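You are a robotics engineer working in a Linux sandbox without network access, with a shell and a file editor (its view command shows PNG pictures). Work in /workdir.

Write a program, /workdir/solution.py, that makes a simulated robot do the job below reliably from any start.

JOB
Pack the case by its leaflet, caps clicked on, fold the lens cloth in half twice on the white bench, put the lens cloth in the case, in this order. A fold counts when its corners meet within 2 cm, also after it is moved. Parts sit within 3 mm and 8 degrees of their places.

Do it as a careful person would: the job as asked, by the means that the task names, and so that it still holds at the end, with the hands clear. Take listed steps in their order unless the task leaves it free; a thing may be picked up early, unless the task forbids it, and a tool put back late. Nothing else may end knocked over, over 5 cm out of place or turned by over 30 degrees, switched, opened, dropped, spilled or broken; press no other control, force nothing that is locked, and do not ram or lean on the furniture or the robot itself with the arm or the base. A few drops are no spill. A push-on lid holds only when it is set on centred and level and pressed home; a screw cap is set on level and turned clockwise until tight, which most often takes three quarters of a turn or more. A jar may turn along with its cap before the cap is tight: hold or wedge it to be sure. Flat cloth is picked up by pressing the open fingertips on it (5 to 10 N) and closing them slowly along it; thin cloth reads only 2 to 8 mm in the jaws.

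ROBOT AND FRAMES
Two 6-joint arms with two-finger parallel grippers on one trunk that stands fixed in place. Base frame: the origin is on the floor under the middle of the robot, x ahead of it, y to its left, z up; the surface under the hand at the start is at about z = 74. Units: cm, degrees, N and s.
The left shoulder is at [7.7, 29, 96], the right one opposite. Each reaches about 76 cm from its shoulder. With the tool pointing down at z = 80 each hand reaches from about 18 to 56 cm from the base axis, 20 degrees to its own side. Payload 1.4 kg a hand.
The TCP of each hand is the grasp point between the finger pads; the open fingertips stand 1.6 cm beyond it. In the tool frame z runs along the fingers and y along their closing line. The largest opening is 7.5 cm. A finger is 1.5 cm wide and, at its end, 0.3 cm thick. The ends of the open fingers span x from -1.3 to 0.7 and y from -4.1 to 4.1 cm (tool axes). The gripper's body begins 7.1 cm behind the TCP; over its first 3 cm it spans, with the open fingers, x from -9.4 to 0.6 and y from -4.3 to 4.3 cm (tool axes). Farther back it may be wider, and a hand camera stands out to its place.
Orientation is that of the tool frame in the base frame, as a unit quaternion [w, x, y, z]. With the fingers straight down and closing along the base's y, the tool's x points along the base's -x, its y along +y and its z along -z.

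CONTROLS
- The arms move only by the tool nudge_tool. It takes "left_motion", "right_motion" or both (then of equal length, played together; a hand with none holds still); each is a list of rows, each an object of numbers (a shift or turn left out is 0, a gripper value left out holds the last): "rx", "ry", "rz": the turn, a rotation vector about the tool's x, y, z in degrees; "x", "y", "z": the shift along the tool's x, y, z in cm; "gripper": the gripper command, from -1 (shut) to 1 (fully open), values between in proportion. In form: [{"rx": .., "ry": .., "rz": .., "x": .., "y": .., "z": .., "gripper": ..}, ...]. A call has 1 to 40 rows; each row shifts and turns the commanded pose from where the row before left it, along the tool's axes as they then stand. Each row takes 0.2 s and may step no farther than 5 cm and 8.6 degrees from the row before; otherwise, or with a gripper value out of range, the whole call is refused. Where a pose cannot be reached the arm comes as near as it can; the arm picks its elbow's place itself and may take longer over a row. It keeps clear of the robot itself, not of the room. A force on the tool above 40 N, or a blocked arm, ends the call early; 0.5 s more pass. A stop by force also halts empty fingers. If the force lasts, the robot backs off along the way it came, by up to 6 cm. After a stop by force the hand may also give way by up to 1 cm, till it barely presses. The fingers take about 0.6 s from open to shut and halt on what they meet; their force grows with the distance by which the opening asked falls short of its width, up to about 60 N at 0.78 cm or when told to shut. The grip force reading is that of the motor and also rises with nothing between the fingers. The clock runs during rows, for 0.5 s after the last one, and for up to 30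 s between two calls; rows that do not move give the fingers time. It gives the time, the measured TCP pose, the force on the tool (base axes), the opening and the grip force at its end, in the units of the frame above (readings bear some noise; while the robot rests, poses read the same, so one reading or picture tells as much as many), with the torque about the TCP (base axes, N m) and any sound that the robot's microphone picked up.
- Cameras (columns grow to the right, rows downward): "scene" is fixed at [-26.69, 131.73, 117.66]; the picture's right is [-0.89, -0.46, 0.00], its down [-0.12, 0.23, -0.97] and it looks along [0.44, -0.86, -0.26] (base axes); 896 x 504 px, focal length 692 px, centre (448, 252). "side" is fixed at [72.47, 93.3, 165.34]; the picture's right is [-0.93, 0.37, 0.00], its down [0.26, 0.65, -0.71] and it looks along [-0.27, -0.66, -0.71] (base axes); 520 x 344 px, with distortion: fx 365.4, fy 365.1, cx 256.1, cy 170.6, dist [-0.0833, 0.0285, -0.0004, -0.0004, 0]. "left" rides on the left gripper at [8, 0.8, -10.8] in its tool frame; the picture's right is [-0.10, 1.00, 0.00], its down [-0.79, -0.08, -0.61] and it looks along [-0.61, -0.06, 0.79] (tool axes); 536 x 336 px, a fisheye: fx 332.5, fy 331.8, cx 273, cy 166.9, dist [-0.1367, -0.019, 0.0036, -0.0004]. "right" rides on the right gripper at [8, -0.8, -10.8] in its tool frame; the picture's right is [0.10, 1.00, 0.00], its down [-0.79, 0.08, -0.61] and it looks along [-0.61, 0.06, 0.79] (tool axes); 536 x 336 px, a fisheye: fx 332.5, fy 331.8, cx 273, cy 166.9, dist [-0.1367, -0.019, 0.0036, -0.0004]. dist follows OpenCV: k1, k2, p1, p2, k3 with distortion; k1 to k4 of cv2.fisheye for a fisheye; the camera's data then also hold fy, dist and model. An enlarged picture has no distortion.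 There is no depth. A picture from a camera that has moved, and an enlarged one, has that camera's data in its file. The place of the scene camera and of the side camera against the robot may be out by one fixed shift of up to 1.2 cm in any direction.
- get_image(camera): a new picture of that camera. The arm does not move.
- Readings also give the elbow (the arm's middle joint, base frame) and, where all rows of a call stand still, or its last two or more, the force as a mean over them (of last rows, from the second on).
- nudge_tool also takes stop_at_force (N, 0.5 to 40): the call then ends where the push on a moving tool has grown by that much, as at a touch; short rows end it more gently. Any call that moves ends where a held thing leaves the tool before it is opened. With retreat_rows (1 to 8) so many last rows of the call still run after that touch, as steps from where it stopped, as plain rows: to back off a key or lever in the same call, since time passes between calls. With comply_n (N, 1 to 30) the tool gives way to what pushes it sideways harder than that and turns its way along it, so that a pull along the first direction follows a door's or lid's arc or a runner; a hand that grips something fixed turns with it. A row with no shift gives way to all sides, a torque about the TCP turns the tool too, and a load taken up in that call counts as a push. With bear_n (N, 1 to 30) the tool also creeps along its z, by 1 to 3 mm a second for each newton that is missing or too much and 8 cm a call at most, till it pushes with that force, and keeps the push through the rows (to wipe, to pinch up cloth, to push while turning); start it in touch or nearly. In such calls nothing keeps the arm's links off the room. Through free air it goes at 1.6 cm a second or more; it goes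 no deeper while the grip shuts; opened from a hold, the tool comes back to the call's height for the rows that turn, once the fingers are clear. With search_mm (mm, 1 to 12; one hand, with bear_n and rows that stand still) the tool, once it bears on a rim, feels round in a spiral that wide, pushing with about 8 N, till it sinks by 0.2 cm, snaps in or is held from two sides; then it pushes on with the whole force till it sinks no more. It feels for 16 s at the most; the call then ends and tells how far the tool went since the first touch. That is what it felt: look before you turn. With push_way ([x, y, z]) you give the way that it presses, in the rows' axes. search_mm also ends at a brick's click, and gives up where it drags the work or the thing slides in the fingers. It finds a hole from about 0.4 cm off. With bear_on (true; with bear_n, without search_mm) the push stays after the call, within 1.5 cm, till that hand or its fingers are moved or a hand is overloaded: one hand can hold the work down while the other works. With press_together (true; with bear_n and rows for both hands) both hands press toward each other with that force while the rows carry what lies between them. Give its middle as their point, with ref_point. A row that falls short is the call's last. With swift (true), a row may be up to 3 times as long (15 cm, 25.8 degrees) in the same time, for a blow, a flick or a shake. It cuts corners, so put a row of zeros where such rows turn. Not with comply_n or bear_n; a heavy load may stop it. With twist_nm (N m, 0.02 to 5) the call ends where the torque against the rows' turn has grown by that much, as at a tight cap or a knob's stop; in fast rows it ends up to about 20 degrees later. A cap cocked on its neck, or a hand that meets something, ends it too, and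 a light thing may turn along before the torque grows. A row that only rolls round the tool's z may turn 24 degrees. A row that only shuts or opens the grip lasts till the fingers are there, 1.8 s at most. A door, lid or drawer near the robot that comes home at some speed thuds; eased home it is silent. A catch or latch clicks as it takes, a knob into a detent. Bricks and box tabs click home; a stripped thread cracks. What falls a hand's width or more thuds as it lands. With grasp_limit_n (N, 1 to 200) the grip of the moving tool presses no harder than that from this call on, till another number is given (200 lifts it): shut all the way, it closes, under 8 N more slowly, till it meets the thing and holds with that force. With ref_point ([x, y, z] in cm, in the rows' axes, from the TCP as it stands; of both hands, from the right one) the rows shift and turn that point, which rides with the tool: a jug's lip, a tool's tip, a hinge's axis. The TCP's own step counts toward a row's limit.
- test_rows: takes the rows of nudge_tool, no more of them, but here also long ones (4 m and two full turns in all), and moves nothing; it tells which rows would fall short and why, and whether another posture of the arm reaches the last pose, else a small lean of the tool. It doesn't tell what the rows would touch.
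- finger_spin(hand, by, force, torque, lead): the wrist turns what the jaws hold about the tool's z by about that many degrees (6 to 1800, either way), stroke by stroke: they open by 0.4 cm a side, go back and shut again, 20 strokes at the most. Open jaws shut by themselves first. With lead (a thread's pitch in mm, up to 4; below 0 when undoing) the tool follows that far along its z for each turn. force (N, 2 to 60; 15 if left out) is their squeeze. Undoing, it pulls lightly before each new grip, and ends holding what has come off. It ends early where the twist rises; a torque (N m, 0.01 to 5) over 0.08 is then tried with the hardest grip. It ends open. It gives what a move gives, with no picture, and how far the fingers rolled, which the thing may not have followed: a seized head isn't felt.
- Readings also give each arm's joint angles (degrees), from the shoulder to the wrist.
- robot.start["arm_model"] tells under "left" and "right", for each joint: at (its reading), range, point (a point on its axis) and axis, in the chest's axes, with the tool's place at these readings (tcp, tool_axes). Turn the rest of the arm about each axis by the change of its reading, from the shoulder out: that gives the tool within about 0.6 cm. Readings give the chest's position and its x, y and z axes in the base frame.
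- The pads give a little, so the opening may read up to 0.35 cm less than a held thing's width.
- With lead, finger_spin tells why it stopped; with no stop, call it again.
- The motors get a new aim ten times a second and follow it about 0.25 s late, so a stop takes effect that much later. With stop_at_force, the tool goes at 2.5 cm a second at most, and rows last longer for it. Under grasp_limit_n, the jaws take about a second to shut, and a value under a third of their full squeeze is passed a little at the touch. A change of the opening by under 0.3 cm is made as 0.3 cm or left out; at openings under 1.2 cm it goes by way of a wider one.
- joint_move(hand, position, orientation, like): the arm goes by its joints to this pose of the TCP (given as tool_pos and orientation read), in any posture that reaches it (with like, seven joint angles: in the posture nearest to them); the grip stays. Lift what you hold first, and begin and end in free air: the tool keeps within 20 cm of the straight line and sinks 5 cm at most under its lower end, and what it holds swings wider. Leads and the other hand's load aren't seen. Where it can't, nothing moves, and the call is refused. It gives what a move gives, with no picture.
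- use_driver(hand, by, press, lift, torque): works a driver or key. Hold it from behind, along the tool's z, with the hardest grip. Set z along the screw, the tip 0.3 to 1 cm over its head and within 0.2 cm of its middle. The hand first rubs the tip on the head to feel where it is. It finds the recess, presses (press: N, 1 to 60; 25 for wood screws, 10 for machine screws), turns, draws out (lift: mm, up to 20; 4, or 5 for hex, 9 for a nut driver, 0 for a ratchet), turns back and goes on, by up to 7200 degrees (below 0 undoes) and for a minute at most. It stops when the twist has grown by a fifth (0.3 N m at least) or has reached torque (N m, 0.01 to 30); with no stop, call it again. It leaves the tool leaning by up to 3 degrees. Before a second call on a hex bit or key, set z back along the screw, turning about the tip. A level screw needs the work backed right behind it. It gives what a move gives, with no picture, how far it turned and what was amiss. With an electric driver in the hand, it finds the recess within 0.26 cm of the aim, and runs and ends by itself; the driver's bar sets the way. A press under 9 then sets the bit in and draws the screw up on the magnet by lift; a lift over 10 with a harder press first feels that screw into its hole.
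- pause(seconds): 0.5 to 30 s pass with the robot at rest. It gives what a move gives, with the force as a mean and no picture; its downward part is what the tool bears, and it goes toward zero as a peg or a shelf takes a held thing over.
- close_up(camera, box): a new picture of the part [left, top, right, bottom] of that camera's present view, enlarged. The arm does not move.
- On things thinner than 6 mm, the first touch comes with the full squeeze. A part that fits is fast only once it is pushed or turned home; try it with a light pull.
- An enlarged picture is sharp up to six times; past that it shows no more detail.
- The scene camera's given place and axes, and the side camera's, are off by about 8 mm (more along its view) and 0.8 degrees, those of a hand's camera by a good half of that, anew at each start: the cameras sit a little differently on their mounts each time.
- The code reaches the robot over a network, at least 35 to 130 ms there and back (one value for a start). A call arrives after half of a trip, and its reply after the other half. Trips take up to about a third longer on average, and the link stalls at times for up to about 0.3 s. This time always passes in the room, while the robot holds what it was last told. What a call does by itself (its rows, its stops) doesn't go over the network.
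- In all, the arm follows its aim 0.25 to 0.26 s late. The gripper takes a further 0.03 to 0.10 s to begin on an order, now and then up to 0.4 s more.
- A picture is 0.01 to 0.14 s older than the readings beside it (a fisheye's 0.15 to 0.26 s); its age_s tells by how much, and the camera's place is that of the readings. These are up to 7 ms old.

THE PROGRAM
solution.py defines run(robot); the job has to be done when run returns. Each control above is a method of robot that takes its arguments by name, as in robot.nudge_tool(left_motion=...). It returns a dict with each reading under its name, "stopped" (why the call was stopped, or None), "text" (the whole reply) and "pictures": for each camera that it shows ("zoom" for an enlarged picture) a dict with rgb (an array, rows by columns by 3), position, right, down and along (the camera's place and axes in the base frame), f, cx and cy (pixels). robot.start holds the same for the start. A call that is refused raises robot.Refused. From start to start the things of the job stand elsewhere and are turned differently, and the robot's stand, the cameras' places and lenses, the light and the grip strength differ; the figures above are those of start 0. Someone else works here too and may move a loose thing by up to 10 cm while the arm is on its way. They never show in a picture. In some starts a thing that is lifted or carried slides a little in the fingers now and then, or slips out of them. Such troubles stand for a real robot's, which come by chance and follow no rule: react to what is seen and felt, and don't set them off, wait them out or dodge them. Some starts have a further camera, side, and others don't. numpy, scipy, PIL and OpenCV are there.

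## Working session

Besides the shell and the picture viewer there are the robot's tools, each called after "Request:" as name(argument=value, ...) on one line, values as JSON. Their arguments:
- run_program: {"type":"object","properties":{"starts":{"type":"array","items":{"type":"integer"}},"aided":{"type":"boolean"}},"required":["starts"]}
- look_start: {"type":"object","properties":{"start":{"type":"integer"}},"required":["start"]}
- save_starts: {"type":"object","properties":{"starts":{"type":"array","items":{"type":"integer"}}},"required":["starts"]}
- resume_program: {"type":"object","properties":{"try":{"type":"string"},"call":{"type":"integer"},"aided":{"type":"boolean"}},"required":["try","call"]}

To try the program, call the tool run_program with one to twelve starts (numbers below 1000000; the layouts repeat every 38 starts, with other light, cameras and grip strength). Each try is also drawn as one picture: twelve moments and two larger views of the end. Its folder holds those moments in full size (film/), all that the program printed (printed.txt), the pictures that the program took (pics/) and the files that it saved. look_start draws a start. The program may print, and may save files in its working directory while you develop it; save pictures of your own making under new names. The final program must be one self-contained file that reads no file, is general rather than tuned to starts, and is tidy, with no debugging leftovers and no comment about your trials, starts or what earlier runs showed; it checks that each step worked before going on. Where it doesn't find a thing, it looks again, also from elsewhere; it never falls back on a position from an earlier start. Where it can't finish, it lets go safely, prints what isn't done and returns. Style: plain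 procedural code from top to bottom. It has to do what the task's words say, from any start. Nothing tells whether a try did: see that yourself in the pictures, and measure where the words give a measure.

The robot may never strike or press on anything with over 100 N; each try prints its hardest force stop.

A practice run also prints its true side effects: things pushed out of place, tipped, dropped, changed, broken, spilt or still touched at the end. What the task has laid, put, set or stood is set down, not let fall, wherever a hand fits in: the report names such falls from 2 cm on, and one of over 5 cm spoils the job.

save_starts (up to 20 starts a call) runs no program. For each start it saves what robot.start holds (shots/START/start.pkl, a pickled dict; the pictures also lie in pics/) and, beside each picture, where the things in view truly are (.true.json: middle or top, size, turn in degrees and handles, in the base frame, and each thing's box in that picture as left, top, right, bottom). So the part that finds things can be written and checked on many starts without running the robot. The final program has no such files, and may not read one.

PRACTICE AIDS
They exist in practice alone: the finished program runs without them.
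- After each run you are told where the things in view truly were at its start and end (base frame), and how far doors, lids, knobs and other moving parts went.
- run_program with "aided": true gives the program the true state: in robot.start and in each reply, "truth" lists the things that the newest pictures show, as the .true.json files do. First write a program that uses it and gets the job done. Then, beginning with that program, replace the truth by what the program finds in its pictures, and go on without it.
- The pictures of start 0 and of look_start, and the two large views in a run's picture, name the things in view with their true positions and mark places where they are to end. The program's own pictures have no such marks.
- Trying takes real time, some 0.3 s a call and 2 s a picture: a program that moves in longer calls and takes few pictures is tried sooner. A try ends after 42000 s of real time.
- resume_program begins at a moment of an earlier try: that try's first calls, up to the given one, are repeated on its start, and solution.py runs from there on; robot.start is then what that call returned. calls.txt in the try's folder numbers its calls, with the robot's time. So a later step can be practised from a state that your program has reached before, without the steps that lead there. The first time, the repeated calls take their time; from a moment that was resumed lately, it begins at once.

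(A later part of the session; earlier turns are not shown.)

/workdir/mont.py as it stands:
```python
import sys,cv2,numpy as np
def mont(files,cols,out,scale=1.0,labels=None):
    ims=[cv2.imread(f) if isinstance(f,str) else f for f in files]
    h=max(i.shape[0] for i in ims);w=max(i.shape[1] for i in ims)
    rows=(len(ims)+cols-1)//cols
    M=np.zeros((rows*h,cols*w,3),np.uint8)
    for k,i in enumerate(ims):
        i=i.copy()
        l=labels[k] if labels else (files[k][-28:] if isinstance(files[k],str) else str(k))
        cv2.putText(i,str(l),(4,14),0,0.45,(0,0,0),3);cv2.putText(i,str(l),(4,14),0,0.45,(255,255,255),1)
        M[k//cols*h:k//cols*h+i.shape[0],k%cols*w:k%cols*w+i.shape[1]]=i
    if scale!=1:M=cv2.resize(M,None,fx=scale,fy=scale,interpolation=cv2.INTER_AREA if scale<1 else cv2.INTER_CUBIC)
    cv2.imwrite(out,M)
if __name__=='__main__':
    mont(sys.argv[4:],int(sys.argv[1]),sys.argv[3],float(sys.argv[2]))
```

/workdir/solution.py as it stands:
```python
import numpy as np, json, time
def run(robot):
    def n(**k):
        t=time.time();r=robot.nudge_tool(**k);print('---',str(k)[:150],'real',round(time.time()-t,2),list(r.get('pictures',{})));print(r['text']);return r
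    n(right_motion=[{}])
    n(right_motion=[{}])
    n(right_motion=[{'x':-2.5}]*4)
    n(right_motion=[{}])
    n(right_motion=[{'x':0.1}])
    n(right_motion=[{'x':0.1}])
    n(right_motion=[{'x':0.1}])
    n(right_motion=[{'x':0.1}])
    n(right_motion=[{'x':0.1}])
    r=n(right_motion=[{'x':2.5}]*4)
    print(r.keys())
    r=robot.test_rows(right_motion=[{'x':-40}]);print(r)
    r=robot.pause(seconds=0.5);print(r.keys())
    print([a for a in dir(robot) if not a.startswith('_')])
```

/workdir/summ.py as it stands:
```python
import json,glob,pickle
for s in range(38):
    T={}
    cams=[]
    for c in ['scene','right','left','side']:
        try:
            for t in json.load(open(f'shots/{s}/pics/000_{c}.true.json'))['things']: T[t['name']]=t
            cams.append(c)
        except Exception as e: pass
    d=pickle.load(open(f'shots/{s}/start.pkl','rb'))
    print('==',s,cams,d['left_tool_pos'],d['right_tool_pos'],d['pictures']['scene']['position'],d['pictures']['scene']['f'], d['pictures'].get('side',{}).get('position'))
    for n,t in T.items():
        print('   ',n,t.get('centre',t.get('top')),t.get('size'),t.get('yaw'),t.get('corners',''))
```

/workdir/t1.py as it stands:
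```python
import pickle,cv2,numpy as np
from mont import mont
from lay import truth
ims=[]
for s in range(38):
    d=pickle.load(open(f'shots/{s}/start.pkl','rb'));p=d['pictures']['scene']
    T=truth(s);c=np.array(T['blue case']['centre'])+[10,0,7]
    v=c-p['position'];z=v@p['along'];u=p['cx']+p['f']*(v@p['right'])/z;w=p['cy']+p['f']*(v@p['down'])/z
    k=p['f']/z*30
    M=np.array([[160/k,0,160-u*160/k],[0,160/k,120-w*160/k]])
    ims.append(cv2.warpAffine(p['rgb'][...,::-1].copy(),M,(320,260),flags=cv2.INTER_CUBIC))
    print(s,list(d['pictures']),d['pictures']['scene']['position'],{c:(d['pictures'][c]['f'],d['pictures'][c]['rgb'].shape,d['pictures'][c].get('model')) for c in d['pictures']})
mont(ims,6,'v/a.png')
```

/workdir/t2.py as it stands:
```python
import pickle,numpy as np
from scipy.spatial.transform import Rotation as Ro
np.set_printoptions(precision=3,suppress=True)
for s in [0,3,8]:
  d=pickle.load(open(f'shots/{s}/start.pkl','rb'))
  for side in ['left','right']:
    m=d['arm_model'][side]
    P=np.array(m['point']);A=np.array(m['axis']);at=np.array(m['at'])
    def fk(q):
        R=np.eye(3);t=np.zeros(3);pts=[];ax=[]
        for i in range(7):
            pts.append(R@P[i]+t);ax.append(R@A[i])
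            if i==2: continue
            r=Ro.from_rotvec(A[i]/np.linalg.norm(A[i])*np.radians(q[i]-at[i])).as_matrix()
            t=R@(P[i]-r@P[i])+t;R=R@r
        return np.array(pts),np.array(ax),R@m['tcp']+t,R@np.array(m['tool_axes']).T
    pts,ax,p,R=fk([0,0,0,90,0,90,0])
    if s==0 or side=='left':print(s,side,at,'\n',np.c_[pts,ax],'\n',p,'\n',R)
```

```bash
mkdir -p /workdir/dev; cd /workdir; mv summ.py mont.py lay.py t1.py t2.py dev/; cat > dev/lib0.py <<'E'
import numpy as np, cv2, time, pickle
from scipy.spatial.transform import Rotation as Ro
np.set_printoptions(precision=2,suppress=True,linewidth=160)
SIGN={'left':1.0,'right':-1.0}
LIM=np.array([[-148,173],[-88,118],[2,175],[-88,88],[2,178],[-118,118]],float)
UPPER,FORE,BEND=26.4,np.hypot(24.5,6.0),np.arctan2(24.5,6.0)
def rot(v): return Ro.from_rotvec(np.radians(v)).as_matrix()
def pose(R,p):
    T=np.eye(4);T[:3,:3]=R;T[:3,3]=p;return T
def inv(T): return pose(T[:3,:3].T,-T[:3,:3].T@T[:3,3])
def tool(p,yaw=0,pitch=0):
    return pose(rot([0,0,yaw])@rot([0,180-pitch,0]),p)
def chain(hand,q):
    s=SIGN[hand]
    P=np.array([[6,30*s,92],[8,30*s,96],[8,30*s,122.4],[32.5,30*s,128.4],[39.9,30*s,128.4],[43.4,30*s,128.4]])
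    A=np.array([[0,0,-s],[0,1,0],[0,1,0],[0,1,0],[0,0,s],[-s,0,0]])
    T=np.eye(4);pts=[];ax=[]
    for p,a,v in zip(P,A,np.asarray(q)-[0,0,90,0,90,0]):
        pts.append(T[:3,:3]@p+T[:3,3]);ax.append(T[:3,:3]@a)
        r=rot(a*v);T=T@pose(r,p-r@p)
    return T@tool([56.53,30*s,124.0],0,90),np.array(pts),np.array(ax)
def fk(hand,q): return chain(hand,q)[0]
def ik(hand,T):
    s=SIGN[hand];T=np.asarray(T)
    x,z,p=T[...,:3,0],T[...,:3,2],T[...,:3,3]
    w=p-16.63*z-4.4*x-[6,30*s,96]
    az=np.arctan2(w[...,1],w[...,0]);c,n=np.cos(az),np.sin(az)
    zr,zl,zu=z[...,0]*c+z[...,1]*n,-z[...,0]*n+z[...,1]*c,z[...,2]
    xr,xl,xu=x[...,0]*c+x[...,1]*n,-x[...,0]*n+x[...,1]*c,x[...,2]
    phi=np.arctan2(-zu,zr);phi=np.where(phi<-np.pi/2,phi+2*np.pi,phi);b=np.arcsin(np.clip(zl,-1,1))
    r=np.hypot(w[...,0],w[...,1])-2-7.4*np.cos(phi);h=w[...,2]+7.4*np.sin(phi)
    k=(r*r+h*h-UPPER**2-FORE**2)/(2*UPPER*FORE)
    e=np.arccos(np.where(abs(k)<=1,k,np.nan))
    q2=np.arctan2(r,h)-np.arctan2(FORE*np.sin(e),UPPER+FORE*np.cos(e))
    q3=e-BEND+np.pi/2
    q4=phi-q2-(q3-np.pi/2)
    x0=-xr*np.sin(phi)-xu*np.cos(phi)
    y0=-np.sin(b)*(xr*np.cos(phi)-xu*np.sin(phi))+np.cos(b)*xl
    return np.degrees(np.stack([-s*az,q2,q3,q4,np.pi/2+s*b,-s*np.arctan2(y0,x0)],-1))
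def margin(q): return np.nan_to_num(np.minimum(q-LIM[:,0],LIM[:,1]-q).min(-1),nan=-99)
def read(r,hand):
    w,x,y,z=r[hand+'_orientation'];return pose(Ro.from_quat([x,y,z,w]).as_matrix(),r[hand+'_tool_pos'])
def joints(r,hand): return np.delete(r[hand+'_joint angles'],2)
def diff(A,B):
    D=inv(A)@B;return D[:3,3],np.degrees(Ro.from_matrix(D[:3,:3]).as_rotvec())
def row(A,B):
    t,v=diff(A,B);return dict(zip(['x','y','z','rx','ry','rz'],[float(a) for a in (*t,*v)]))
def line(A,B,step=3.0,turn=7.0,n=None):
    t,v=diff(A,B);n=n or max(1,int(np.ceil(max(np.linalg.norm(t)/step,np.linalg.norm(v)/turn))))
    return [A@pose(rot(v*k/n),t*k/n) for k in range(1,n+1)]
S={}
def init(robot):
    S['robot']=robot;S['r']=robot.start;S['log']=[]
    for h in SIGN:S[h]=read(robot.start,h)
def play(hand,poses,grip=None,**k):
    for i in range(0,len(poses),40):
        rows=[]
        for T in poses[i:i+40]:
            rows.append(row(S[hand],T));S[hand]=T
            if grip is not None: rows[-1]['gripper']=grip
        S['r']=r=S['robot'].nudge_tool(**{hand+'_motion':rows},**k)
        S['log'].append((hand,S[hand].copy(),{a:b for a,b in r.items() if a!='pictures'}))
        if r['stopped']: print('STOP',r['stopped']);break
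    return r
def go(hand,T,step=3.0,grip=None,**k): return play(hand,line(S[hand],T,step),grip,**k)
def show(hand,tag=''):
    r=S['r'];T=read(r,hand)
    print(tag,hand,'t',r['time_s'],'pos',T[:3,3],'err',T[:3,3]-S[hand][:3,3],'dq',joints(r,hand)-ik(hand,S[hand]),'F',r[hand+'_wrist_force'],'w',r[hand+'_width'],r[hand+'_gripper_force'])
def proj(pic,P):
    v=np.asarray(P,float)-pic['position'];x,y,z=v@pic['right'],v@pic['down'],v@pic['along']
    if pic.get('model')=='fisheye':
        r=np.hypot(x,y)+1e-9;t=np.arctan2(r,z);k=pic['dist'];d=t*(1+k[0]*t**2+k[1]*t**4+k[2]*t**6+k[3]*t**8)/r
        return np.stack([pic['cx']+pic['f']*x*d,pic['cy']+pic['fy']*y*d],-1)
    return np.stack([pic['cx']+pic['f']*x/z,pic['cy']+pic['f']*y/z],-1)
def zoom(cam,P,half,pic=None):
    pic=pic or S['robot'].start['pictures'][cam];u=proj(pic,P);k=pic['f']*half/np.linalg.norm(np.asarray(P)-pic['position'])
    H,W=pic['rgb'].shape[:2]
    return S['robot'].close_up(camera=cam,box=[int(max(0,u[0]-k)),int(max(0,u[1]-k)),int(min(W,u[0]+k)),int(min(H,u[1]+k))])['pictures']['zoom']
E
cat > dev/mk.sh <<'E'
#!/bin/bash
cd /workdir/dev; cat "$@" > /workdir/solution.py; python3 -m py_compile /workdir/solution.py
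E
chmod +x dev/mk.sh
cd dev; python3 - <<'E'
from lib0 import *
for s in [0,3,8]:
    d=pickle.load(open(f'../shots/{s}/start.pkl','rb'))
    for h in SIGN:
        print(diff(read(d,h),fk(h,joints(d,h))),ik(h,read(d,h))-joints(d,h))
rng=np.random.default_rng(0)
for h in SIGN:
  for k in range(4):
    q=np.array([10,20,80,40,90,0])+rng.uniform(-40,40,6);print(ik(h,fk(h,q))-q)
# reach vs pitch
for z in (76,80,83):
  for pitch in (0,10,20,30,40,45,50,55,60):
    print(z,pitch,[max([r for r in np.arange(20,80,.25) if margin(ik('right',tool([6+r,-30,z],yaw,pitch)))>1] or [0]).item() for yaw in (0,20,40,60,90,110)])
E
```

```text
(array([ 0.01,  0.  , -0.01]), array([-0.02,  0.12,  0.07])) [ 0.   -0.09  0.12 -0.15  0.04  0.08]
(array([-0.02,  0.  , -0.03]), array([-0.1 , -0.07,  0.04])) [ 0.04  0.08 -0.01  0.04  0.05 -0.01]
(array([0.02, 0.01, 0.05]), array([-0.09,  0.12, -0.03])) [-0.01 -0.08 -0.04 -0.03  0.01 -0.04]
(array([-0.  ,  0.02,  0.03]), array([-0.04,  0.03, -0.  ])) [-0.02 -0.04 -0.01  0.04  0.05 -0.01]
(array([ 0.01, -0.05, -0.03]), array([0.08, 0.05, 0.04])) [-0.04 -0.04  0.11 -0.08  0.1  -0.01]
(array([-0.02,  0.01,  0.02]), array([ 0.03,  0.  , -0.06])) [-0.05 -0.01 -0.03  0.06 -0.03  0.01]
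[-0. -0.  0. -0. -0.  0.]
[ 0. -0. -0.  0.  0.  0.]
[-0.  0. -0. -0. -0. -0.]
[-0.  0. -0.  0. -0.  0.]
[-0. -0.  0. -0.  0. -0.]
[ 0. -0.  0. -0.  0.  0.]
[ 0. -0.  0. -0.  0. -0.]
[ 0. -0.  0. -0.  0.  0.]
76 0 [49.0, 49.25, 50.0, 51.0, 53.25, 54.75]
76 10 [53.25, 53.25, 53.25, 53.25, 53.25, 53.25]
76 20 [57.5, 57.25, 56.5, 55.25, 53.25, 51.75]Traceback (most recent call last):
  File "<stdin>", line 13, in <module>
AttributeError: 'int' object has no attribute 'item'
```

```bash
cd /workdir/dev; python3 - <<'E'
from lib0 import *
for z in (76,80,83,90):
  for pitch in (0,10,20,30,40,45,50,55,60):
    o=[]
    for yaw in (0,20,40,60,90,110):
        rs=[r for r in np.arange(10,80,.25) if margin(ik('right',tool([6+r,-30,z],yaw,pitch)))>1] or [0]
        o.append(f'{min(rs):5.1f}-{max(rs):5.1f}')
    print(z,pitch,o)
E
cat > e1.py <<'E'
def run(robot):
    init(robot);D=[]
    def shot(h):
        r=robot.get_image(camera=h);D.append((h,S['r'],r['pictures'][h],r.get('truth')))
    cam=robot.start['pictures']['scene']
    v=np.array([40,-30,92])-cam['position'];az=np.degrees(np.arctan2(v[1],v[0]))
    for yaw,g in ((az-90,1),(az-90,-1),(az,1),(az,0),(az,-1)):
        go('right',tool([40,-30,92],yaw,0),grip=g);play('right',[S['right']]*3);show('right')
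        zoom('scene',[40,-30,99],16);shot('right')
    go('right',tool([40,-30,92],0,0),grip=1)
    for p,yaw,pitch in (([50,-13,90],10,0),([50,-13,84],10,0),([53,-13,90],30,-10),([45,-20,95],0,10),([55,-15,90],20,30),([50,-13,90],60,0),([50,-13,90],-50,0),([50,-13,95],10,-15),([50,-5,88],0,20),([58,-13,88],20,45)):
        T=tool(p,yaw,pitch);print(ik('right',T))
        if margin(ik('right',T))<0: continue
        go('right',T);play('right',[S['right']]*2);show('right');shot('right')
        r=robot.close_up(camera='right',box=[68,0,468,336]);D.append(('zoom',S['r'],r['pictures']['zoom'],None))
    pickle.dump(D,open('d.pkl','wb'))
E
./mk.sh lib0.py e1.py
```

```text
76 0 [' 10.0- 49.0', ' 10.0- 49.2', ' 10.0- 50.0', ' 10.0- 51.0', ' 10.0- 53.2', ' 10.8- 54.8']
76 10 [' 10.0- 53.2', ' 10.0- 53.2', ' 10.0- 53.2', ' 10.0- 53.2', ' 10.0- 53.2', ' 10.0- 53.2']
76 20 [' 14.2- 57.5', ' 13.8- 57.2', ' 13.0- 56.5', ' 11.5- 55.2', ' 10.0- 53.2', ' 14.5- 51.8']
76 30 [' 18.8- 61.5', ' 18.0- 61.0', ' 15.8- 59.8', ' 12.2- 57.2', ' 10.2- 52.8', '  0.0-  0.0']
76 40 [' 23.0- 65.5', ' 22.0- 64.8', ' 18.2- 62.8', ' 10.0- 59.0', ' 19.0- 52.0', '  0.0-  0.0']
76 45 [' 25.0- 67.5', ' 23.8- 66.5', ' 19.2- 64.0', ' 10.8- 60.0', ' 24.2- 51.5', '  0.0-  0.0']
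76 50 [' 26.5- 69.0', ' 25.2- 68.2', ' 20.2- 65.5', ' 12.8- 60.8', ' 30.5- 50.8', '  0.0-  0.0']
76 55 [' 27.8- 70.5', ' 26.5- 69.8', ' 20.8- 66.8', ' 14.8- 61.5', ' 38.0- 49.8', '  0.0-  0.0']
76 60 [' 31.8- 72.0', ' 28.2- 71.0', ' 13.2- 67.8', ' 17.0- 62.2', ' 48.0- 48.2', '  0.0-  0.0']
80 0 [' 10.0- 48.5', ' 10.0- 48.8', ' 10.0- 49.5', ' 10.0- 50.5', ' 10.0- 52.8', ' 10.0- 54.2']
80 10 [' 10.0- 52.8', ' 10.0- 52.8', ' 10.0- 52.8', ' 10.0- 52.8', ' 10.0- 52.8', ' 10.0- 52.8']
80 20 [' 10.0- 57.0', ' 10.0- 56.8', ' 10.0- 56.0', ' 10.0- 54.8', ' 10.0- 52.8', ' 14.5- 51.0']
80 30 [' 15.8- 61.2', ' 15.0- 60.8', ' 11.8- 59.2', ' 10.0- 56.8', ' 10.2- 52.2', '  0.0-  0.0']
80 40 [' 21.5- 65.2', ' 20.0- 64.5', ' 15.0- 62.2', ' 10.0- 58.8', ' 19.0- 51.5', '  0.0-  0.0']
80 45 [' 24.0- 67.2', ' 22.5- 66.5', ' 16.5- 63.8', ' 10.8- 59.5', ' 24.2- 51.0', '  0.0-  0.0']
80 50 [' 26.2- 69.0', ' 24.5- 68.0', ' 10.2- 65.2', ' 12.8- 60.5', ' 30.5- 50.0', '  0.0-  0.0']
80 55 [' 28.0- 70.8', ' 26.5- 69.8', ' 11.8- 66.8', ' 14.8- 61.2', ' 38.0- 48.8', '  0.0-  0.0']
80 60 [' 29.8- 72.0', ' 28.0- 71.0', ' 13.2- 68.0', ' 17.0- 62.2', '  0.0-  0.0', '  0.0-  0.0']
83 0 [' 10.0- 48.0', ' 10.0- 48.2', ' 10.0- 48.8', ' 10.0- 50.0', ' 10.0- 52.0', ' 10.0- 53.8']
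83 10 [' 10.0- 52.0', ' 10.0- 52.0', ' 10.0- 52.0', ' 10.0- 52.2', ' 10.0- 52.2', ' 10.0- 52.0']
83 20 [' 10.0- 56.5', ' 10.0- 56.2', ' 10.0- 55.5', ' 10.0- 54.2', ' 10.0- 52.0', ' 14.5- 50.0']
83 30 [' 10.0- 60.8', ' 10.0- 60.2', ' 10.0- 58.8', ' 10.0- 56.2', ' 10.2- 51.5', '  0.0-  0.0']
83 40 [' 17.8- 65.0', ' 10.0- 64.2', ' 10.0- 62.0', ' 10.0- 58.2', ' 19.0- 50.8', '  0.0-  0.0']
83 45 [' 21.5- 67.0', ' 10.0- 66.0', ' 10.0- 63.5', ' 10.8- 59.2', ' 24.2- 50.0', '  0.0-  0.0']
83 50 [' 24.5- 68.8', ' 22.5- 67.8', ' 10.2- 65.0', ' 12.8- 60.0', ' 30.5- 49.0', '  0.0-  0.0']
83 55 [' 27.0- 70.5', ' 25.2- 69.5', ' 11.8- 66.5', ' 14.8- 61.0', ' 38.0- 47.8', '  0.0-  0.0']
83 60 [' 29.2- 72.0', ' 27.2- 71.0', ' 13.2- 67.8', ' 17.0- 62.0', '  0.0-  0.0', '  0.0-  0.0']
90 0 [' 10.0- 45.0', ' 10.0- 45.2', ' 10.0- 46.0', ' 10.0- 47.0', ' 10.0- 49.2', ' 10.0- 50.8']
90 10 [' 10.0- 50.0', ' 10.0- 50.0', ' 10.0- 50.0', ' 10.0- 49.8', ' 10.0- 49.2', ' 10.0- 48.5']
90 20 [' 10.0- 54.2', ' 10.0- 54.0', ' 10.0- 53.2', ' 10.0- 52.0', ' 10.0- 49.0', ' 14.5- 45.5']
90 30 [' 10.0- 58.8', ' 10.0- 58.2', ' 10.0- 56.8', ' 10.0- 54.2', ' 10.2- 48.2', '  0.0-  0.0']
90 40 [' 10.0- 63.2', ' 10.0- 62.5', ' 10.0- 60.2', ' 10.0- 56.2', ' 19.0- 47.0', '  0.0-  0.0']
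90 45 [' 11.5- 65.5', ' 10.0- 64.5', ' 10.0- 61.8', ' 10.8- 57.5', ' 24.2- 46.0', '  0.0-  0.0']
90 50 [' 13.8- 67.5', ' 10.2- 66.5', ' 10.2- 63.5', ' 12.8- 58.5', ' 30.5- 44.5', '  0.0-  0.0']
90 55 [' 16.0- 69.5', ' 11.2- 68.2', ' 11.8- 65.2', ' 14.8- 59.5', ' 38.0- 42.0', '  0.0-  0.0']
90 60 [' 18.2- 71.2', ' 12.2- 70.0', ' 13.2- 66.8', ' 17.0- 60.8', '  0.0-  0.0', '  0.0-  0.0']
```

Request:
run_program(starts=[12], aided=true)

```text
start 12: the program ran to its end; ended at 39 s after 45 calls; force stops 0; side effects: none; picture: runs/005_start12/film.png
truly, at the start (base frame, cm): polish tin middle [42.8, -15.7, 75.6], turned -30.0 degrees; eye loupe middle [41.6, -27.3, 75.8], turned 99.0 degrees; lens brush middle [47.8, 4.4, 77.8], turned 3.0 degrees; dust blower middle [36.0, -39.6, 78.6], turned 112.0 degrees; swab tube middle [44.6, -1.5, 77.5], turned 168.0 degrees; lens cleaner middle [33.0, 14.7, 78.1], turned -159.0 degrees; cleaner cap middle [32.9, 5.9, 75.3], turned -23.0 degrees; swab cap middle [36.2, -4.7, 74.7], turned 178.0 degrees; polish cap middle [33.5, -20.4, 74.6], turned 3.0 degrees; lens cloth middle [52.6, 25.4, 74.0], its own corners [[35.6, 37.1, 74.1], [40.8, 9.4, 74.1], [68.7, 14.1, 74.1], [63.6, 41.8, 74.1]], 100% lying open; white bench top [64.0, 3.5, 74.0], turned -90.0 degrees; case top [58.0, -20.9, 74.5], turned -90.0 degrees; blue case middle [58.0, -14.5, 75.2], turned -90.0 degrees
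truly, at the end (base frame, cm): polish tin middle [42.8, -15.7, 75.6], turned -30.0 degrees; eye loupe middle [41.6, -27.3, 75.8], turned 99.0 degrees; lens brush middle [47.8, 4.4, 77.8], turned 3.0 degrees; dust blower middle [36.0, -39.6, 78.6], turned 112.0 degrees; swab tube middle [44.6, -1.5, 77.5], turned 168.0 degrees; lens cleaner middle [33.0, 14.7, 78.1], turned -159.0 degrees; cleaner cap middle [32.9, 5.9, 75.3], turned -23.0 degrees; swab cap middle [36.2, -4.7, 74.7], turned 178.0 degrees; polish cap middle [33.5, -20.4, 74.6], turned 3.0 degrees; lens cloth middle [52.6, 25.4, 74.0], its own corners [[35.6, 37.1, 74.1], [40.8, 9.4, 74.1], [68.7, 14.1, 74.1], [63.6, 41.8, 74.1]], 100% lying open; white bench top [64.0, 3.5, 74.0], turned -90.0 degrees; case top [58.0, -20.9, 74.5], turned -90.0 degrees; blue case middle [58.0, -14.5, 75.2], turned -90.0 degrees; leaflet middle [83.9, -10.6, 87.3], turned -84.0 degrees
 right t 3.3 pos [ 39.58 -29.77  92.23] err [-0.42  0.23  0.23] dq [ 0.29 -0.67  0.54  0.44 -0.1  -0.14] F [-5.0, 0.5, -1.3] w 7.5 0.1
 right t 6.0 pos [ 39.6  -29.77  92.25] err [-0.4   0.23  0.25] dq [ 0.29 -0.67  0.44  0.54 -0.1  -0.14] F [-3.3, 1.0, -1.3] w 0.0 37.4
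 right t 11.2 pos [ 39.95 -30.06  91.72] err [-0.05 -0.06 -0.28] dq [-0.13  0.94 -0.55  0.61 -0.1   0.53] F [3.8, 1.1, -0.7] w 7.5 0.0
 right t 13.7 pos [ 39.94 -30.06  91.68] err [-0.06 -0.06 -0.32] dq [-0.13  0.84 -0.35  0.31 -0.1   0.53] F [5.1, -0.6, 0.2] w 3.79 0.1
 right t 16.3 pos [ 39.91 -30.06  91.67] err [-0.09 -0.06 -0.33] dq [-0.13  0.84 -0.35  0.41 -0.1   0.53] F [2.2, -0.9, -0.4] w 0.0 38.1
[20.18   nan   nan   nan 90.   10.18]
[20.18 67.18 32.51 80.31 90.   10.18]
 right t 22.2 pos [ 50.16 -13.36  84.08] err [ 0.16 -0.36  0.08] dq [-0.48 -0.48  0.79 -0.61 -0.2  -0.38] F [-9.9, -4.8, -2.3] w 7.5 0.0
[21.16   nan   nan   nan 91.53 -8.71]
[13.89 29.99 72.47 67.82 92.39 13.68]
 right t 25.3 pos [ 44.94 -19.65  94.63] err [-0.06  0.35 -0.37] dq [ 0.41  1.51 -1.47  1.18 -0.39 -0.28] F [4.9, 2.3, 2.1] w 7.5 0.0
[16.73 37.66 74.97 37.41 88.37 -2.83]
 right t 28.2 pos [ 55.13 -15.28  90.81] err [ 0.13 -0.28  0.81] dq [-0.23 -0.66 -0.47  0.69  0.53  0.53] F [1.0, 0.3, 2.2] w 7.5 0.2
[ 24.25    nan    nan    nan  90.   -35.75]
[16.23 55.4  41.44 83.16 90.   66.23]
 right t 32.4 pos [ 50.08 -12.95  90.33] err [0.08 0.05 0.33] dq [ 0.17 -0.4  -0.14 -0.16  0.5  -0.73] F [-6.5, -2.5, -1.0] w 7.5 0.0
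[19.42   nan   nan   nan 87.57  9.11]
[ 30.5   48.76  57.75  56.08 100.    28.96]
 right t 36.0 pos [49.82 -5.1  87.16] err [-0.18 -0.1  -0.84] dq [-0.1   1.54 -1.05  1.02 -0.3   0.64] F [7.1, 3.4, 0.3] w 7.5 0.1
[17.75 35.69 89.79  9.54 88.41 -1.59]
 right t 39.0 pos [ 57.8  -13.04  87.04] err [-0.2  -0.04 -0.96] dq [ 0.15  1.11 -0.29  0.56  0.49  0.39] F [4.6, 2.3, -1.0] w 7.5 0.1
```

```bash
cd /workdir; ls runs/005_start12 runs/005_start12/pics | tr '\n' ' '; python3 dev/mont.py 2 1 v/a.png $(ls runs/005_start12/pics/*zoom.png | head -5) runs/005_start12/pics/000_scene.png; python3 dev/mont.py 3 1.2 v/b.png runs/005_start12/pics/*right.png
```

```text
runs/005_start12: calls.txt d.pkl film film.png pics printed.txt solution.py  runs/005_start12/pics: 000_left.json 000_left.png 000_right.json 000_right.png 000_scene.json 000_scene.png 000_side.json 000_side.png 003_zoom.json 003_zoom.png 004_right.json 004_right.png 008_zoom.json 008_zoom.png 009_right.json 009_right.png 013_zoom.json 013_zoom.png 014_right.json 014_right.png 017_zoom.json 017_zoom.png 018_right.json 018_right.png 022_zoom.json 022_zoom.png 023_right.json 023_right.png 028_right.json 028_right.png 029_zoom.json 029_zoom.png 032_right.json 032_right.png 033_zoom.json 033_zoom.png 037_right.json 037_right.png 038_zoom.json 038_zoom.png 041_right.json 041_right.png 042_zoom.json 042_zoom.png 046_right.json 046_right.png 047_zoom.json 047_zoom.png 050_right.json 050_right.png 051_zoom.json 051_zoom.png 
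```

View /workdir/v/a.png

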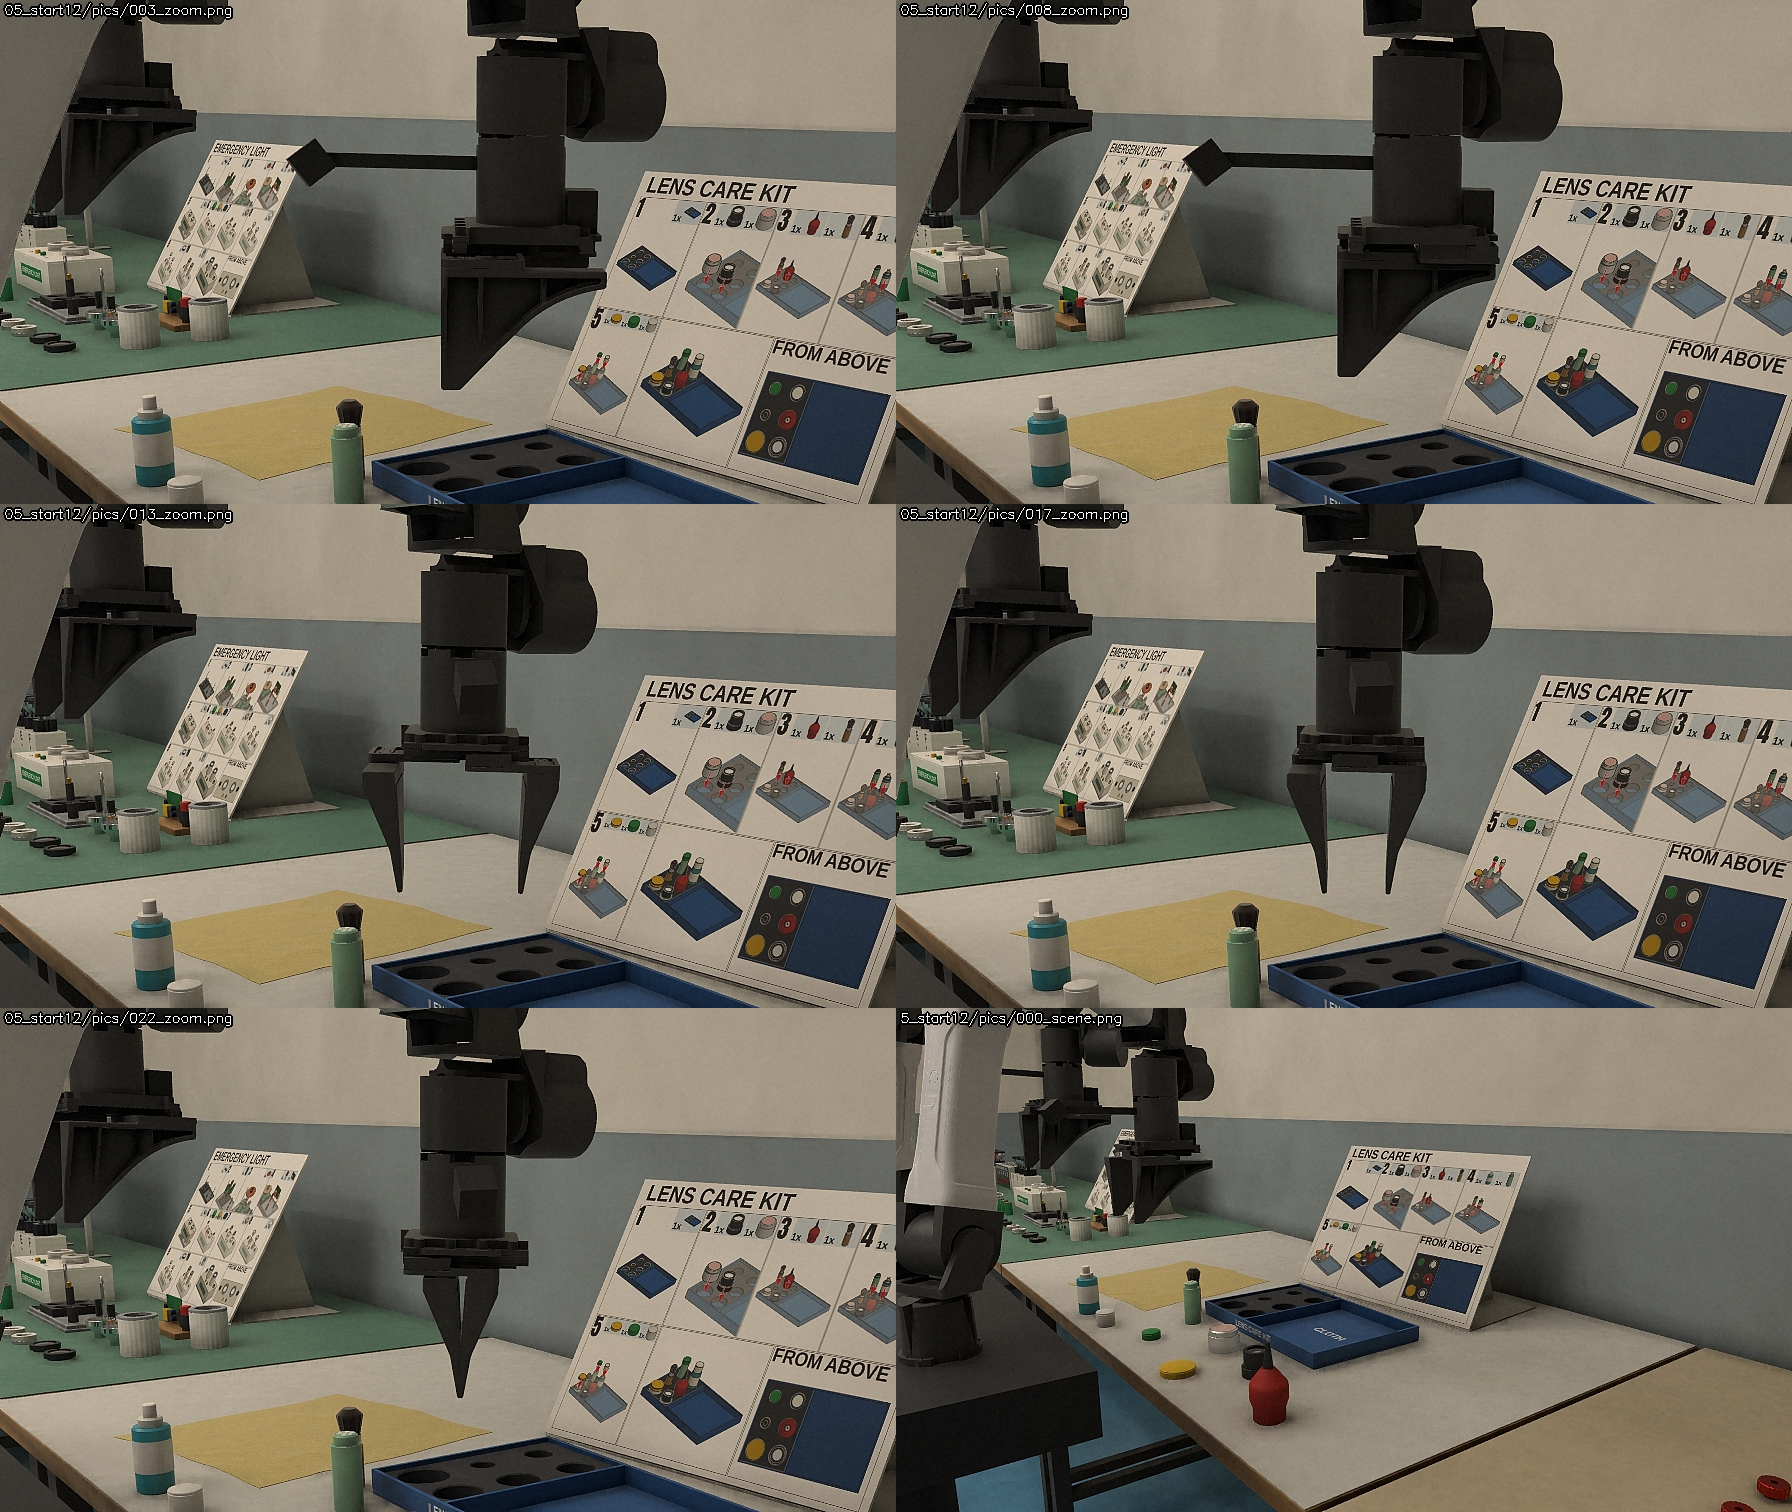

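View /workdir/v/b.png

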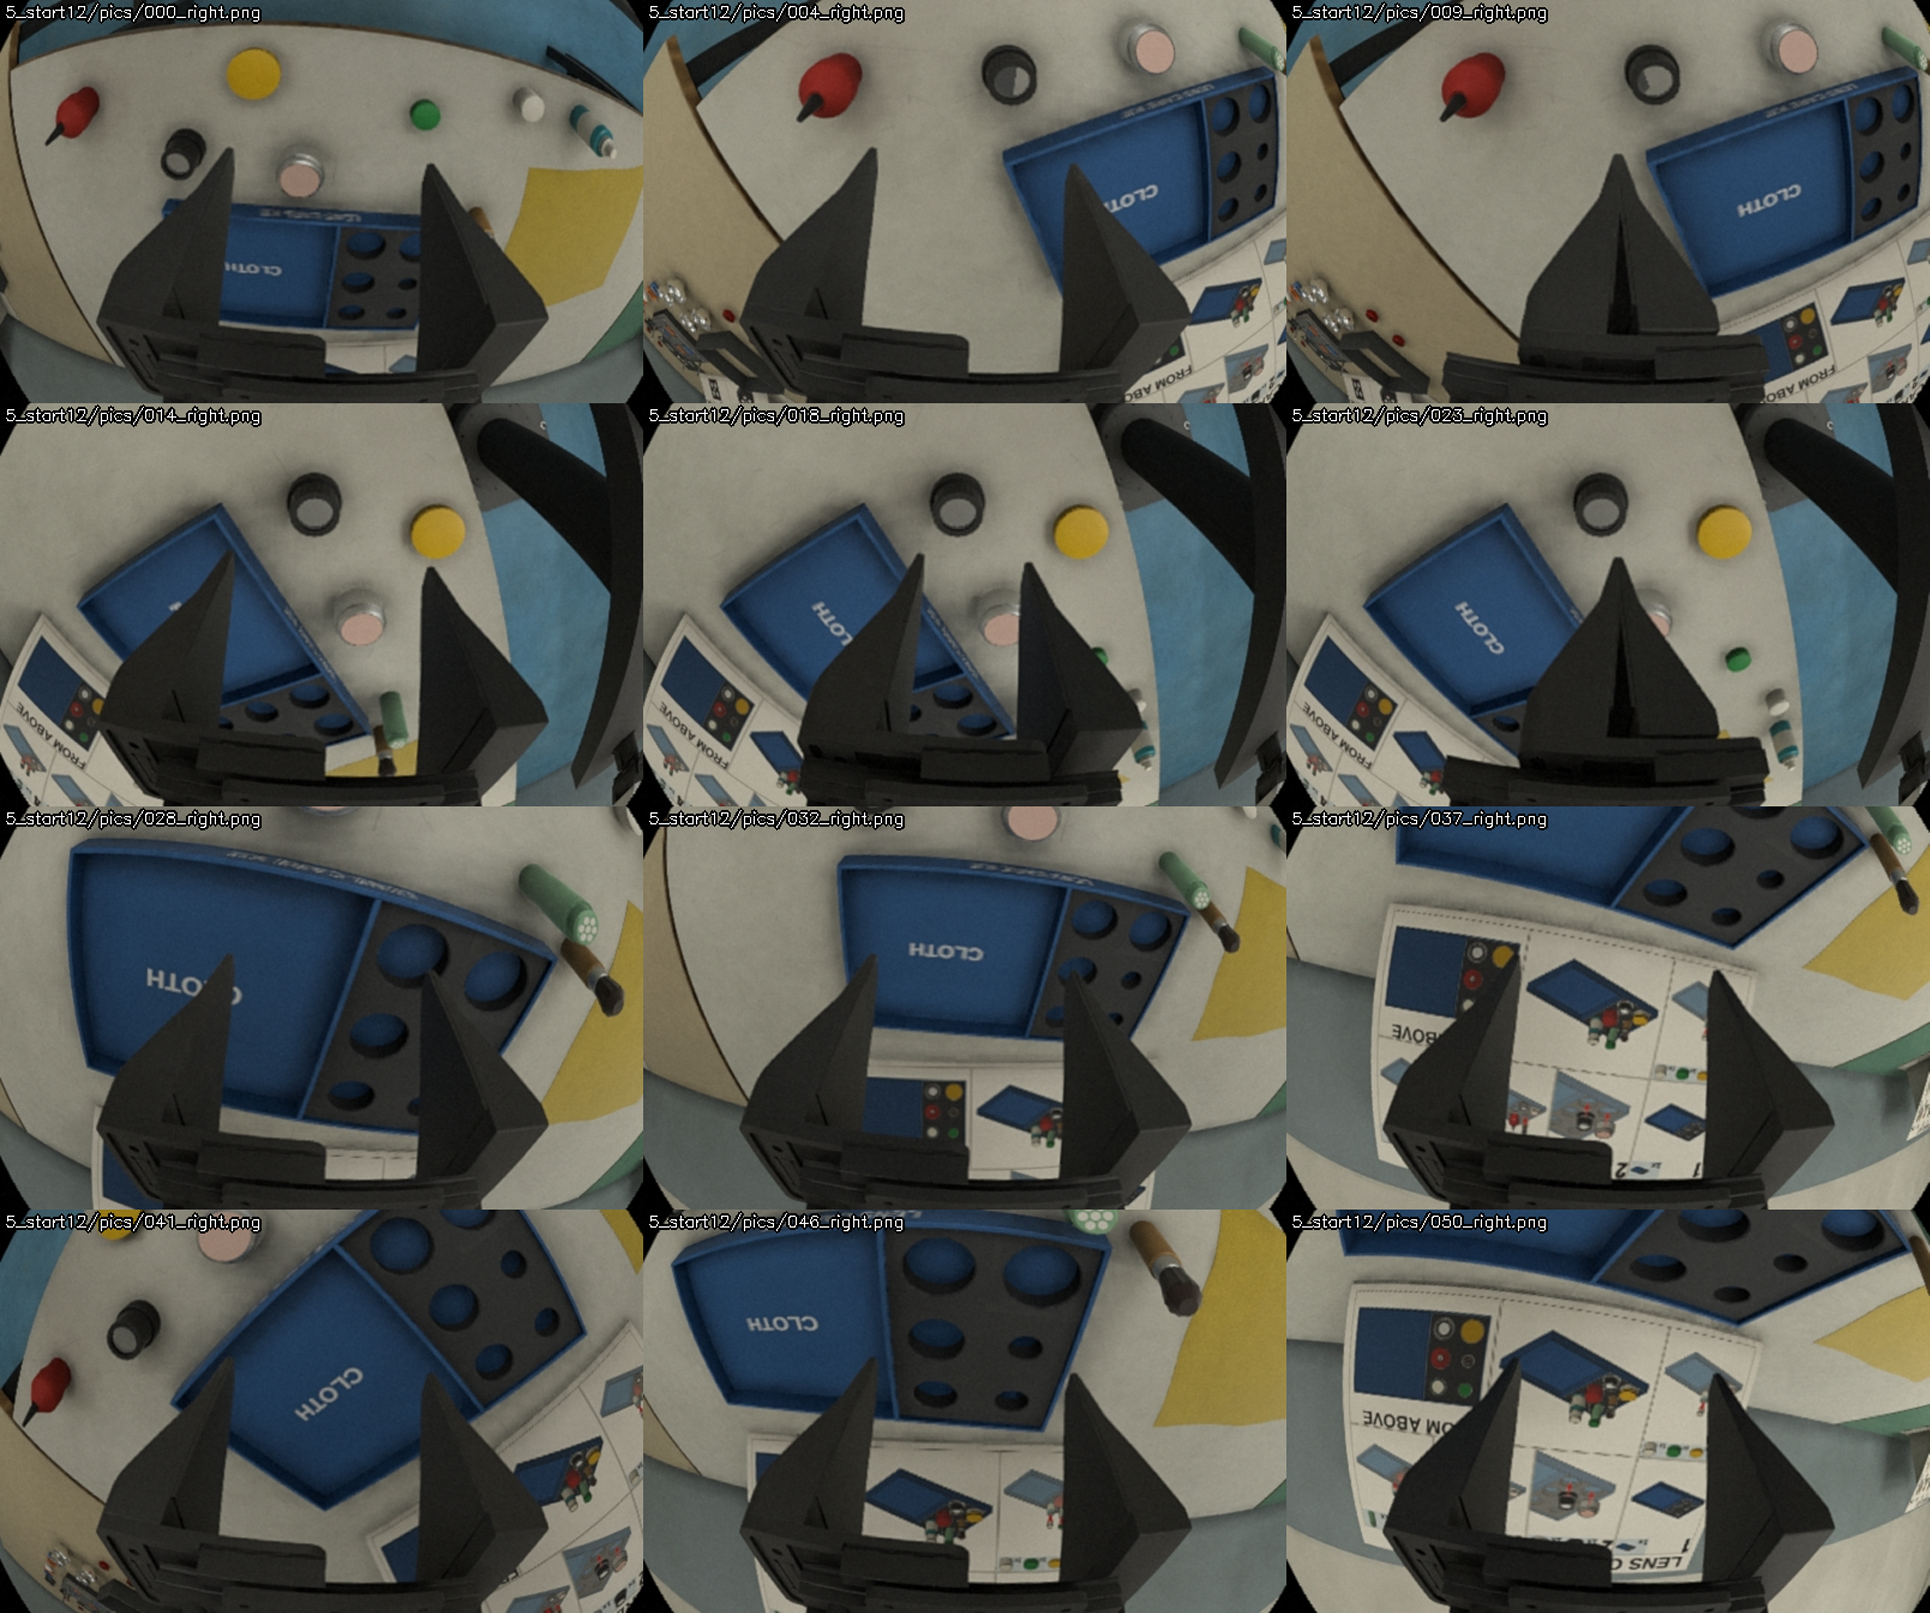

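```bash
cd /workdir/dev; cat > e2.py <<'E'
def cloth(tag=''):
    r=S['robot'].get_image(camera='scene')
    for t in r['truth']:
        if t['name']=='lens cloth': print(tag,{k:v for k,v in t.items() if k not in('name',)});return t
def pinch(h,T,w=4.0,f=7):
    g=w/3.75-1
    up=pose(np.eye(3),[0,0,1.5])
    go(h,up@up@up@T,grip=g);go(h,up@T,step=1);show(h,'above')
    r=play(h,[S[h]]*5,bear_n=f);show(h,'bear');print(r['text'][:300])
    rows=[{'gripper':float(a)} for a in np.linspace(g,-1,9)[1:]]+[{}]*2
    S['r']=r=S['robot'].nudge_tool(**{h+'_motion':rows},bear_n=f);show(h,'shut')
    S[h]=pose(S[h][:3,:3],read(r,h)[:3,3])
def run(robot):
    init(robot);h='left'
    t0=time.time()
    cloth()
    go('right',tool([30,-30,96],0,0))
    pinch(h,tool([47,37.5,75.6],0,0))
    zoom('scene',[47,30,80],20)
    p0=S[h][:3,3].copy()
    for k in range(1,9):
        a=np.pi*k/8
        go(h,tool([47,p0[1]-12*(1-np.cos(a)),76.5+11*np.sin(a)],0,0),step=1.5);show(h)
        zoom('scene',[47,26,80],20);cloth()
    play(h,[S[h]]*3,grip=0)
    go(h,tool([42,20,96],0,0));zoom('scene',[47,26,80],20);cloth();robot.get_image(camera=h)
    print(time.time()-t0)
E
./mk.sh lib0.py e2.py
```

```text
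(no output)
```

Request:
run_program(starts=[4], aided=true)

```text
start 4: the program ran to its end; ended at 34 s after 36 calls; force stops 0; side effects: none; picture: runs/006_start4/film.png
truly, at the start (base frame, cm): polish tin middle [31.2, -34.3, 75.6], turned -82.0 degrees; eye loupe middle [37.9, -22.4, 75.8], turned -93.0 degrees; lens brush middle [37.7, -28.2, 77.8], turned 51.0 degrees; dust blower middle [34.0, -43.2, 78.6], turned 106.0 degrees; swab tube middle [38.0, -8.8, 77.5], turned -84.0 degrees; lens cleaner middle [29.7, -26.4, 78.1], turned -116.0 degrees; cleaner cap middle [36.3, -3.0, 75.3], turned 171.0 degrees; swab cap middle [28.4, -4.0, 74.7], turned -64.0 degrees; polish cap middle [29.4, -19.3, 74.6], turned -78.0 degrees; lens cloth middle [47.6, 25.7, 74.0], its own corners [[33.2, 40.5, 74.1], [32.8, 12.4, 74.1], [61.1, 11.4, 74.1], [61.6, 39.5, 74.1]], 100% lying open; white bench top [59.0, -1.5, 74.0], turned -90.0 degrees; case top [53.0, -25.9, 74.5], turned -90.0 degrees; blue case middle [53.0, -19.5, 75.2], turned -90.0 degrees
truly, at the end (base frame, cm): polish tin middle [31.2, -34.3, 75.6], turned -82.0 degrees; eye loupe middle [37.9, -22.4, 75.8], turned -93.0 degrees; lens brush middle [37.7, -28.2, 77.8], turned 51.0 degrees; dust blower middle [34.0, -43.2, 78.6], turned 106.0 degrees; swab tube middle [38.0, -8.8, 77.5], turned -84.0 degrees; lens cleaner middle [29.7, -26.4, 78.1], turned -116.0 degrees; cleaner cap middle [36.3, -3.0, 75.3], turned 171.0 degrees; swab cap middle [28.4, -4.0, 74.7], turned -64.0 degrees; polish cap middle [29.4, -19.3, 74.6], turned -78.0 degrees; lens cloth middle [47.6, 25.6, 74.0], its own corners [[33.3, 40.5, 74.1], [32.9, 12.4, 74.1], [60.8, 11.3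, 74.1], [61.5, 39.5, 74.1]], 100% lying open; white bench top [59.0, -1.5, 74.0], turned -90.0 degrees; case top [53.0, -25.9, 74.5], turned -90.0 degrees; blue case middle [53.0, -19.5, 75.2], turned -90.0 degrees
] F [0.7, -0.2, -2.4] w 0.0 43.7
 {'centre': [47.6, 25.7, 74.0], 'corners': [[61.4, 39.7, 74.1], [33.4, 40.6, 74.1], [32.8, 12.4, 74.1], [61.1, 11.5, 74.1]], 'top_z': 74.2, 'own_corners': [[33.4, 40.6, 74.1], [32.8, 12.4, 74.1], [61.1, 11.5, 74.1], [61.4, 39.7, 74.1]], 'lies_open': 1.0}
 left t 22.4 pos [46.43 25.94 82.99] err [-0.57  0.13 -4.51] dq [ 0.03  2.48  6.41 -7.49  0.3  -0.37] F [1.0, -0.6, -2.4] w 0.0 43.3
 {'centre': [47.6, 25.7, 74.0], 'corners': [[61.4, 39.7, 74.1], [33.4, 40.6, 74.1], [32.8, 12.4, 74.1], [61.1, 11.5, 74.1]], 'top_z': 74.2, 'own_corners': [[33.4, 40.6, 74.1], [32.8, 12.4, 74.1], [61.1, 11.5, 74.1], [61.4, 39.7, 74.1]], 'lies_open': 1.0}
 left t 24.0 pos [46.87 21.26 83.53] err [-0.13  0.04 -3.13] dq [ 0.05  0.6   6.04 -7.24  0.2  -0.35] F [-6.8, 1.7, -0.4] w 0.0 43.6
 {'centre': [47.6, 25.7, 74.0], 'corners': [[61.4, 39.7, 74.1], [33.4, 40.6, 74.1], [32.8, 12.4, 74.1], [61.1, 11.5, 74.1]], 'top_z': 74.2, 'own_corners': [[33.4, 40.6, 74.1], [32.8, 12.4, 74.1], [61.1, 11.5, 74.1], [61.4, 39.7, 74.1]], 'lies_open': 1.0}
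 left t 25.6 pos [46.34 17.56 81.14] err [-0.66  0.24 -3.14] dq [ 0.    1.06  5.41 -5.67  0.1  -0.5 ] F [-9.2, 2.7, -0.3] w 0.0 43.8
 {'centre': [47.6, 25.7, 74.0], 'corners': [[61.4, 39.7, 74.1], [33.4, 40.6, 74.1], [32.8, 12.4, 74.1], [61.1, 11.5, 74.1]], 'top_z': 74.2, 'own_corners': [[33.4, 40.6, 74.1], [32.8, 12.4, 74.1], [61.1, 11.5, 74.1], [61.4, 39.7, 74.1]], 'lies_open': 1.0}
 left t 27.0 pos [46.34 14.98 77.67] err [-0.66  0.26 -3.04] dq [ 0.    1.73  4.1  -5.04  0.1  -0.4 ] F [-5.7, 2.6, 0.9] w 0.0 43.3
 {'centre': [47.6, 25.7, 74.0], 'corners': [[61.4, 39.7, 74.1], [33.4, 40.6, 74.1], [32.8, 12.4, 74.1], [61.1, 11.5, 74.1]], 'top_z': 74.2, 'own_corners': [[33.4, 40.6, 74.1], [32.8, 12.4, 74.1], [61.1, 11.5, 74.1], [61.4, 39.7, 74.1]], 'lies_open': 1.0}
 left t 28.5 pos [46.9  14.22 75.56] err [-0.1   0.41 -0.94] dq [-0.33  0.41  1.44 -1.85  0.1  -0.73] F [-7.5, 4.3, 9.7] w 0.0 44.0
 {'centre': [47.7, 25.7, 74.0], 'corners': [[61.2, 11.5, 74.1], [61.4, 39.7, 74.1], [33.3, 40.4, 74.1], [33.0, 12.2, 74.1]], 'top_z': 74.1, 'own_corners': [[33.3, 40.4, 74.1], [33.0, 12.2, 74.1], [61.2, 11.5, 74.1], [61.4, 39.7, 74.1]], 'lies_open': 1.0}
 {'centre': [47.6, 25.6, 74.0], 'corners': [[61.5, 39.5, 74.1], [33.3, 40.5, 74.1], [32.9, 12.4, 74.1], [60.8, 11.3, 74.1]], 'top_z': 74.2, 'own_corners': [[33.3, 40.5, 74.1], [32.9, 12.4, 74.1], [60.8, 11.3, 74.1], [61.5, 39.5, 74.1]], 'lies_open': 1.0}
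54.391475439071655
```

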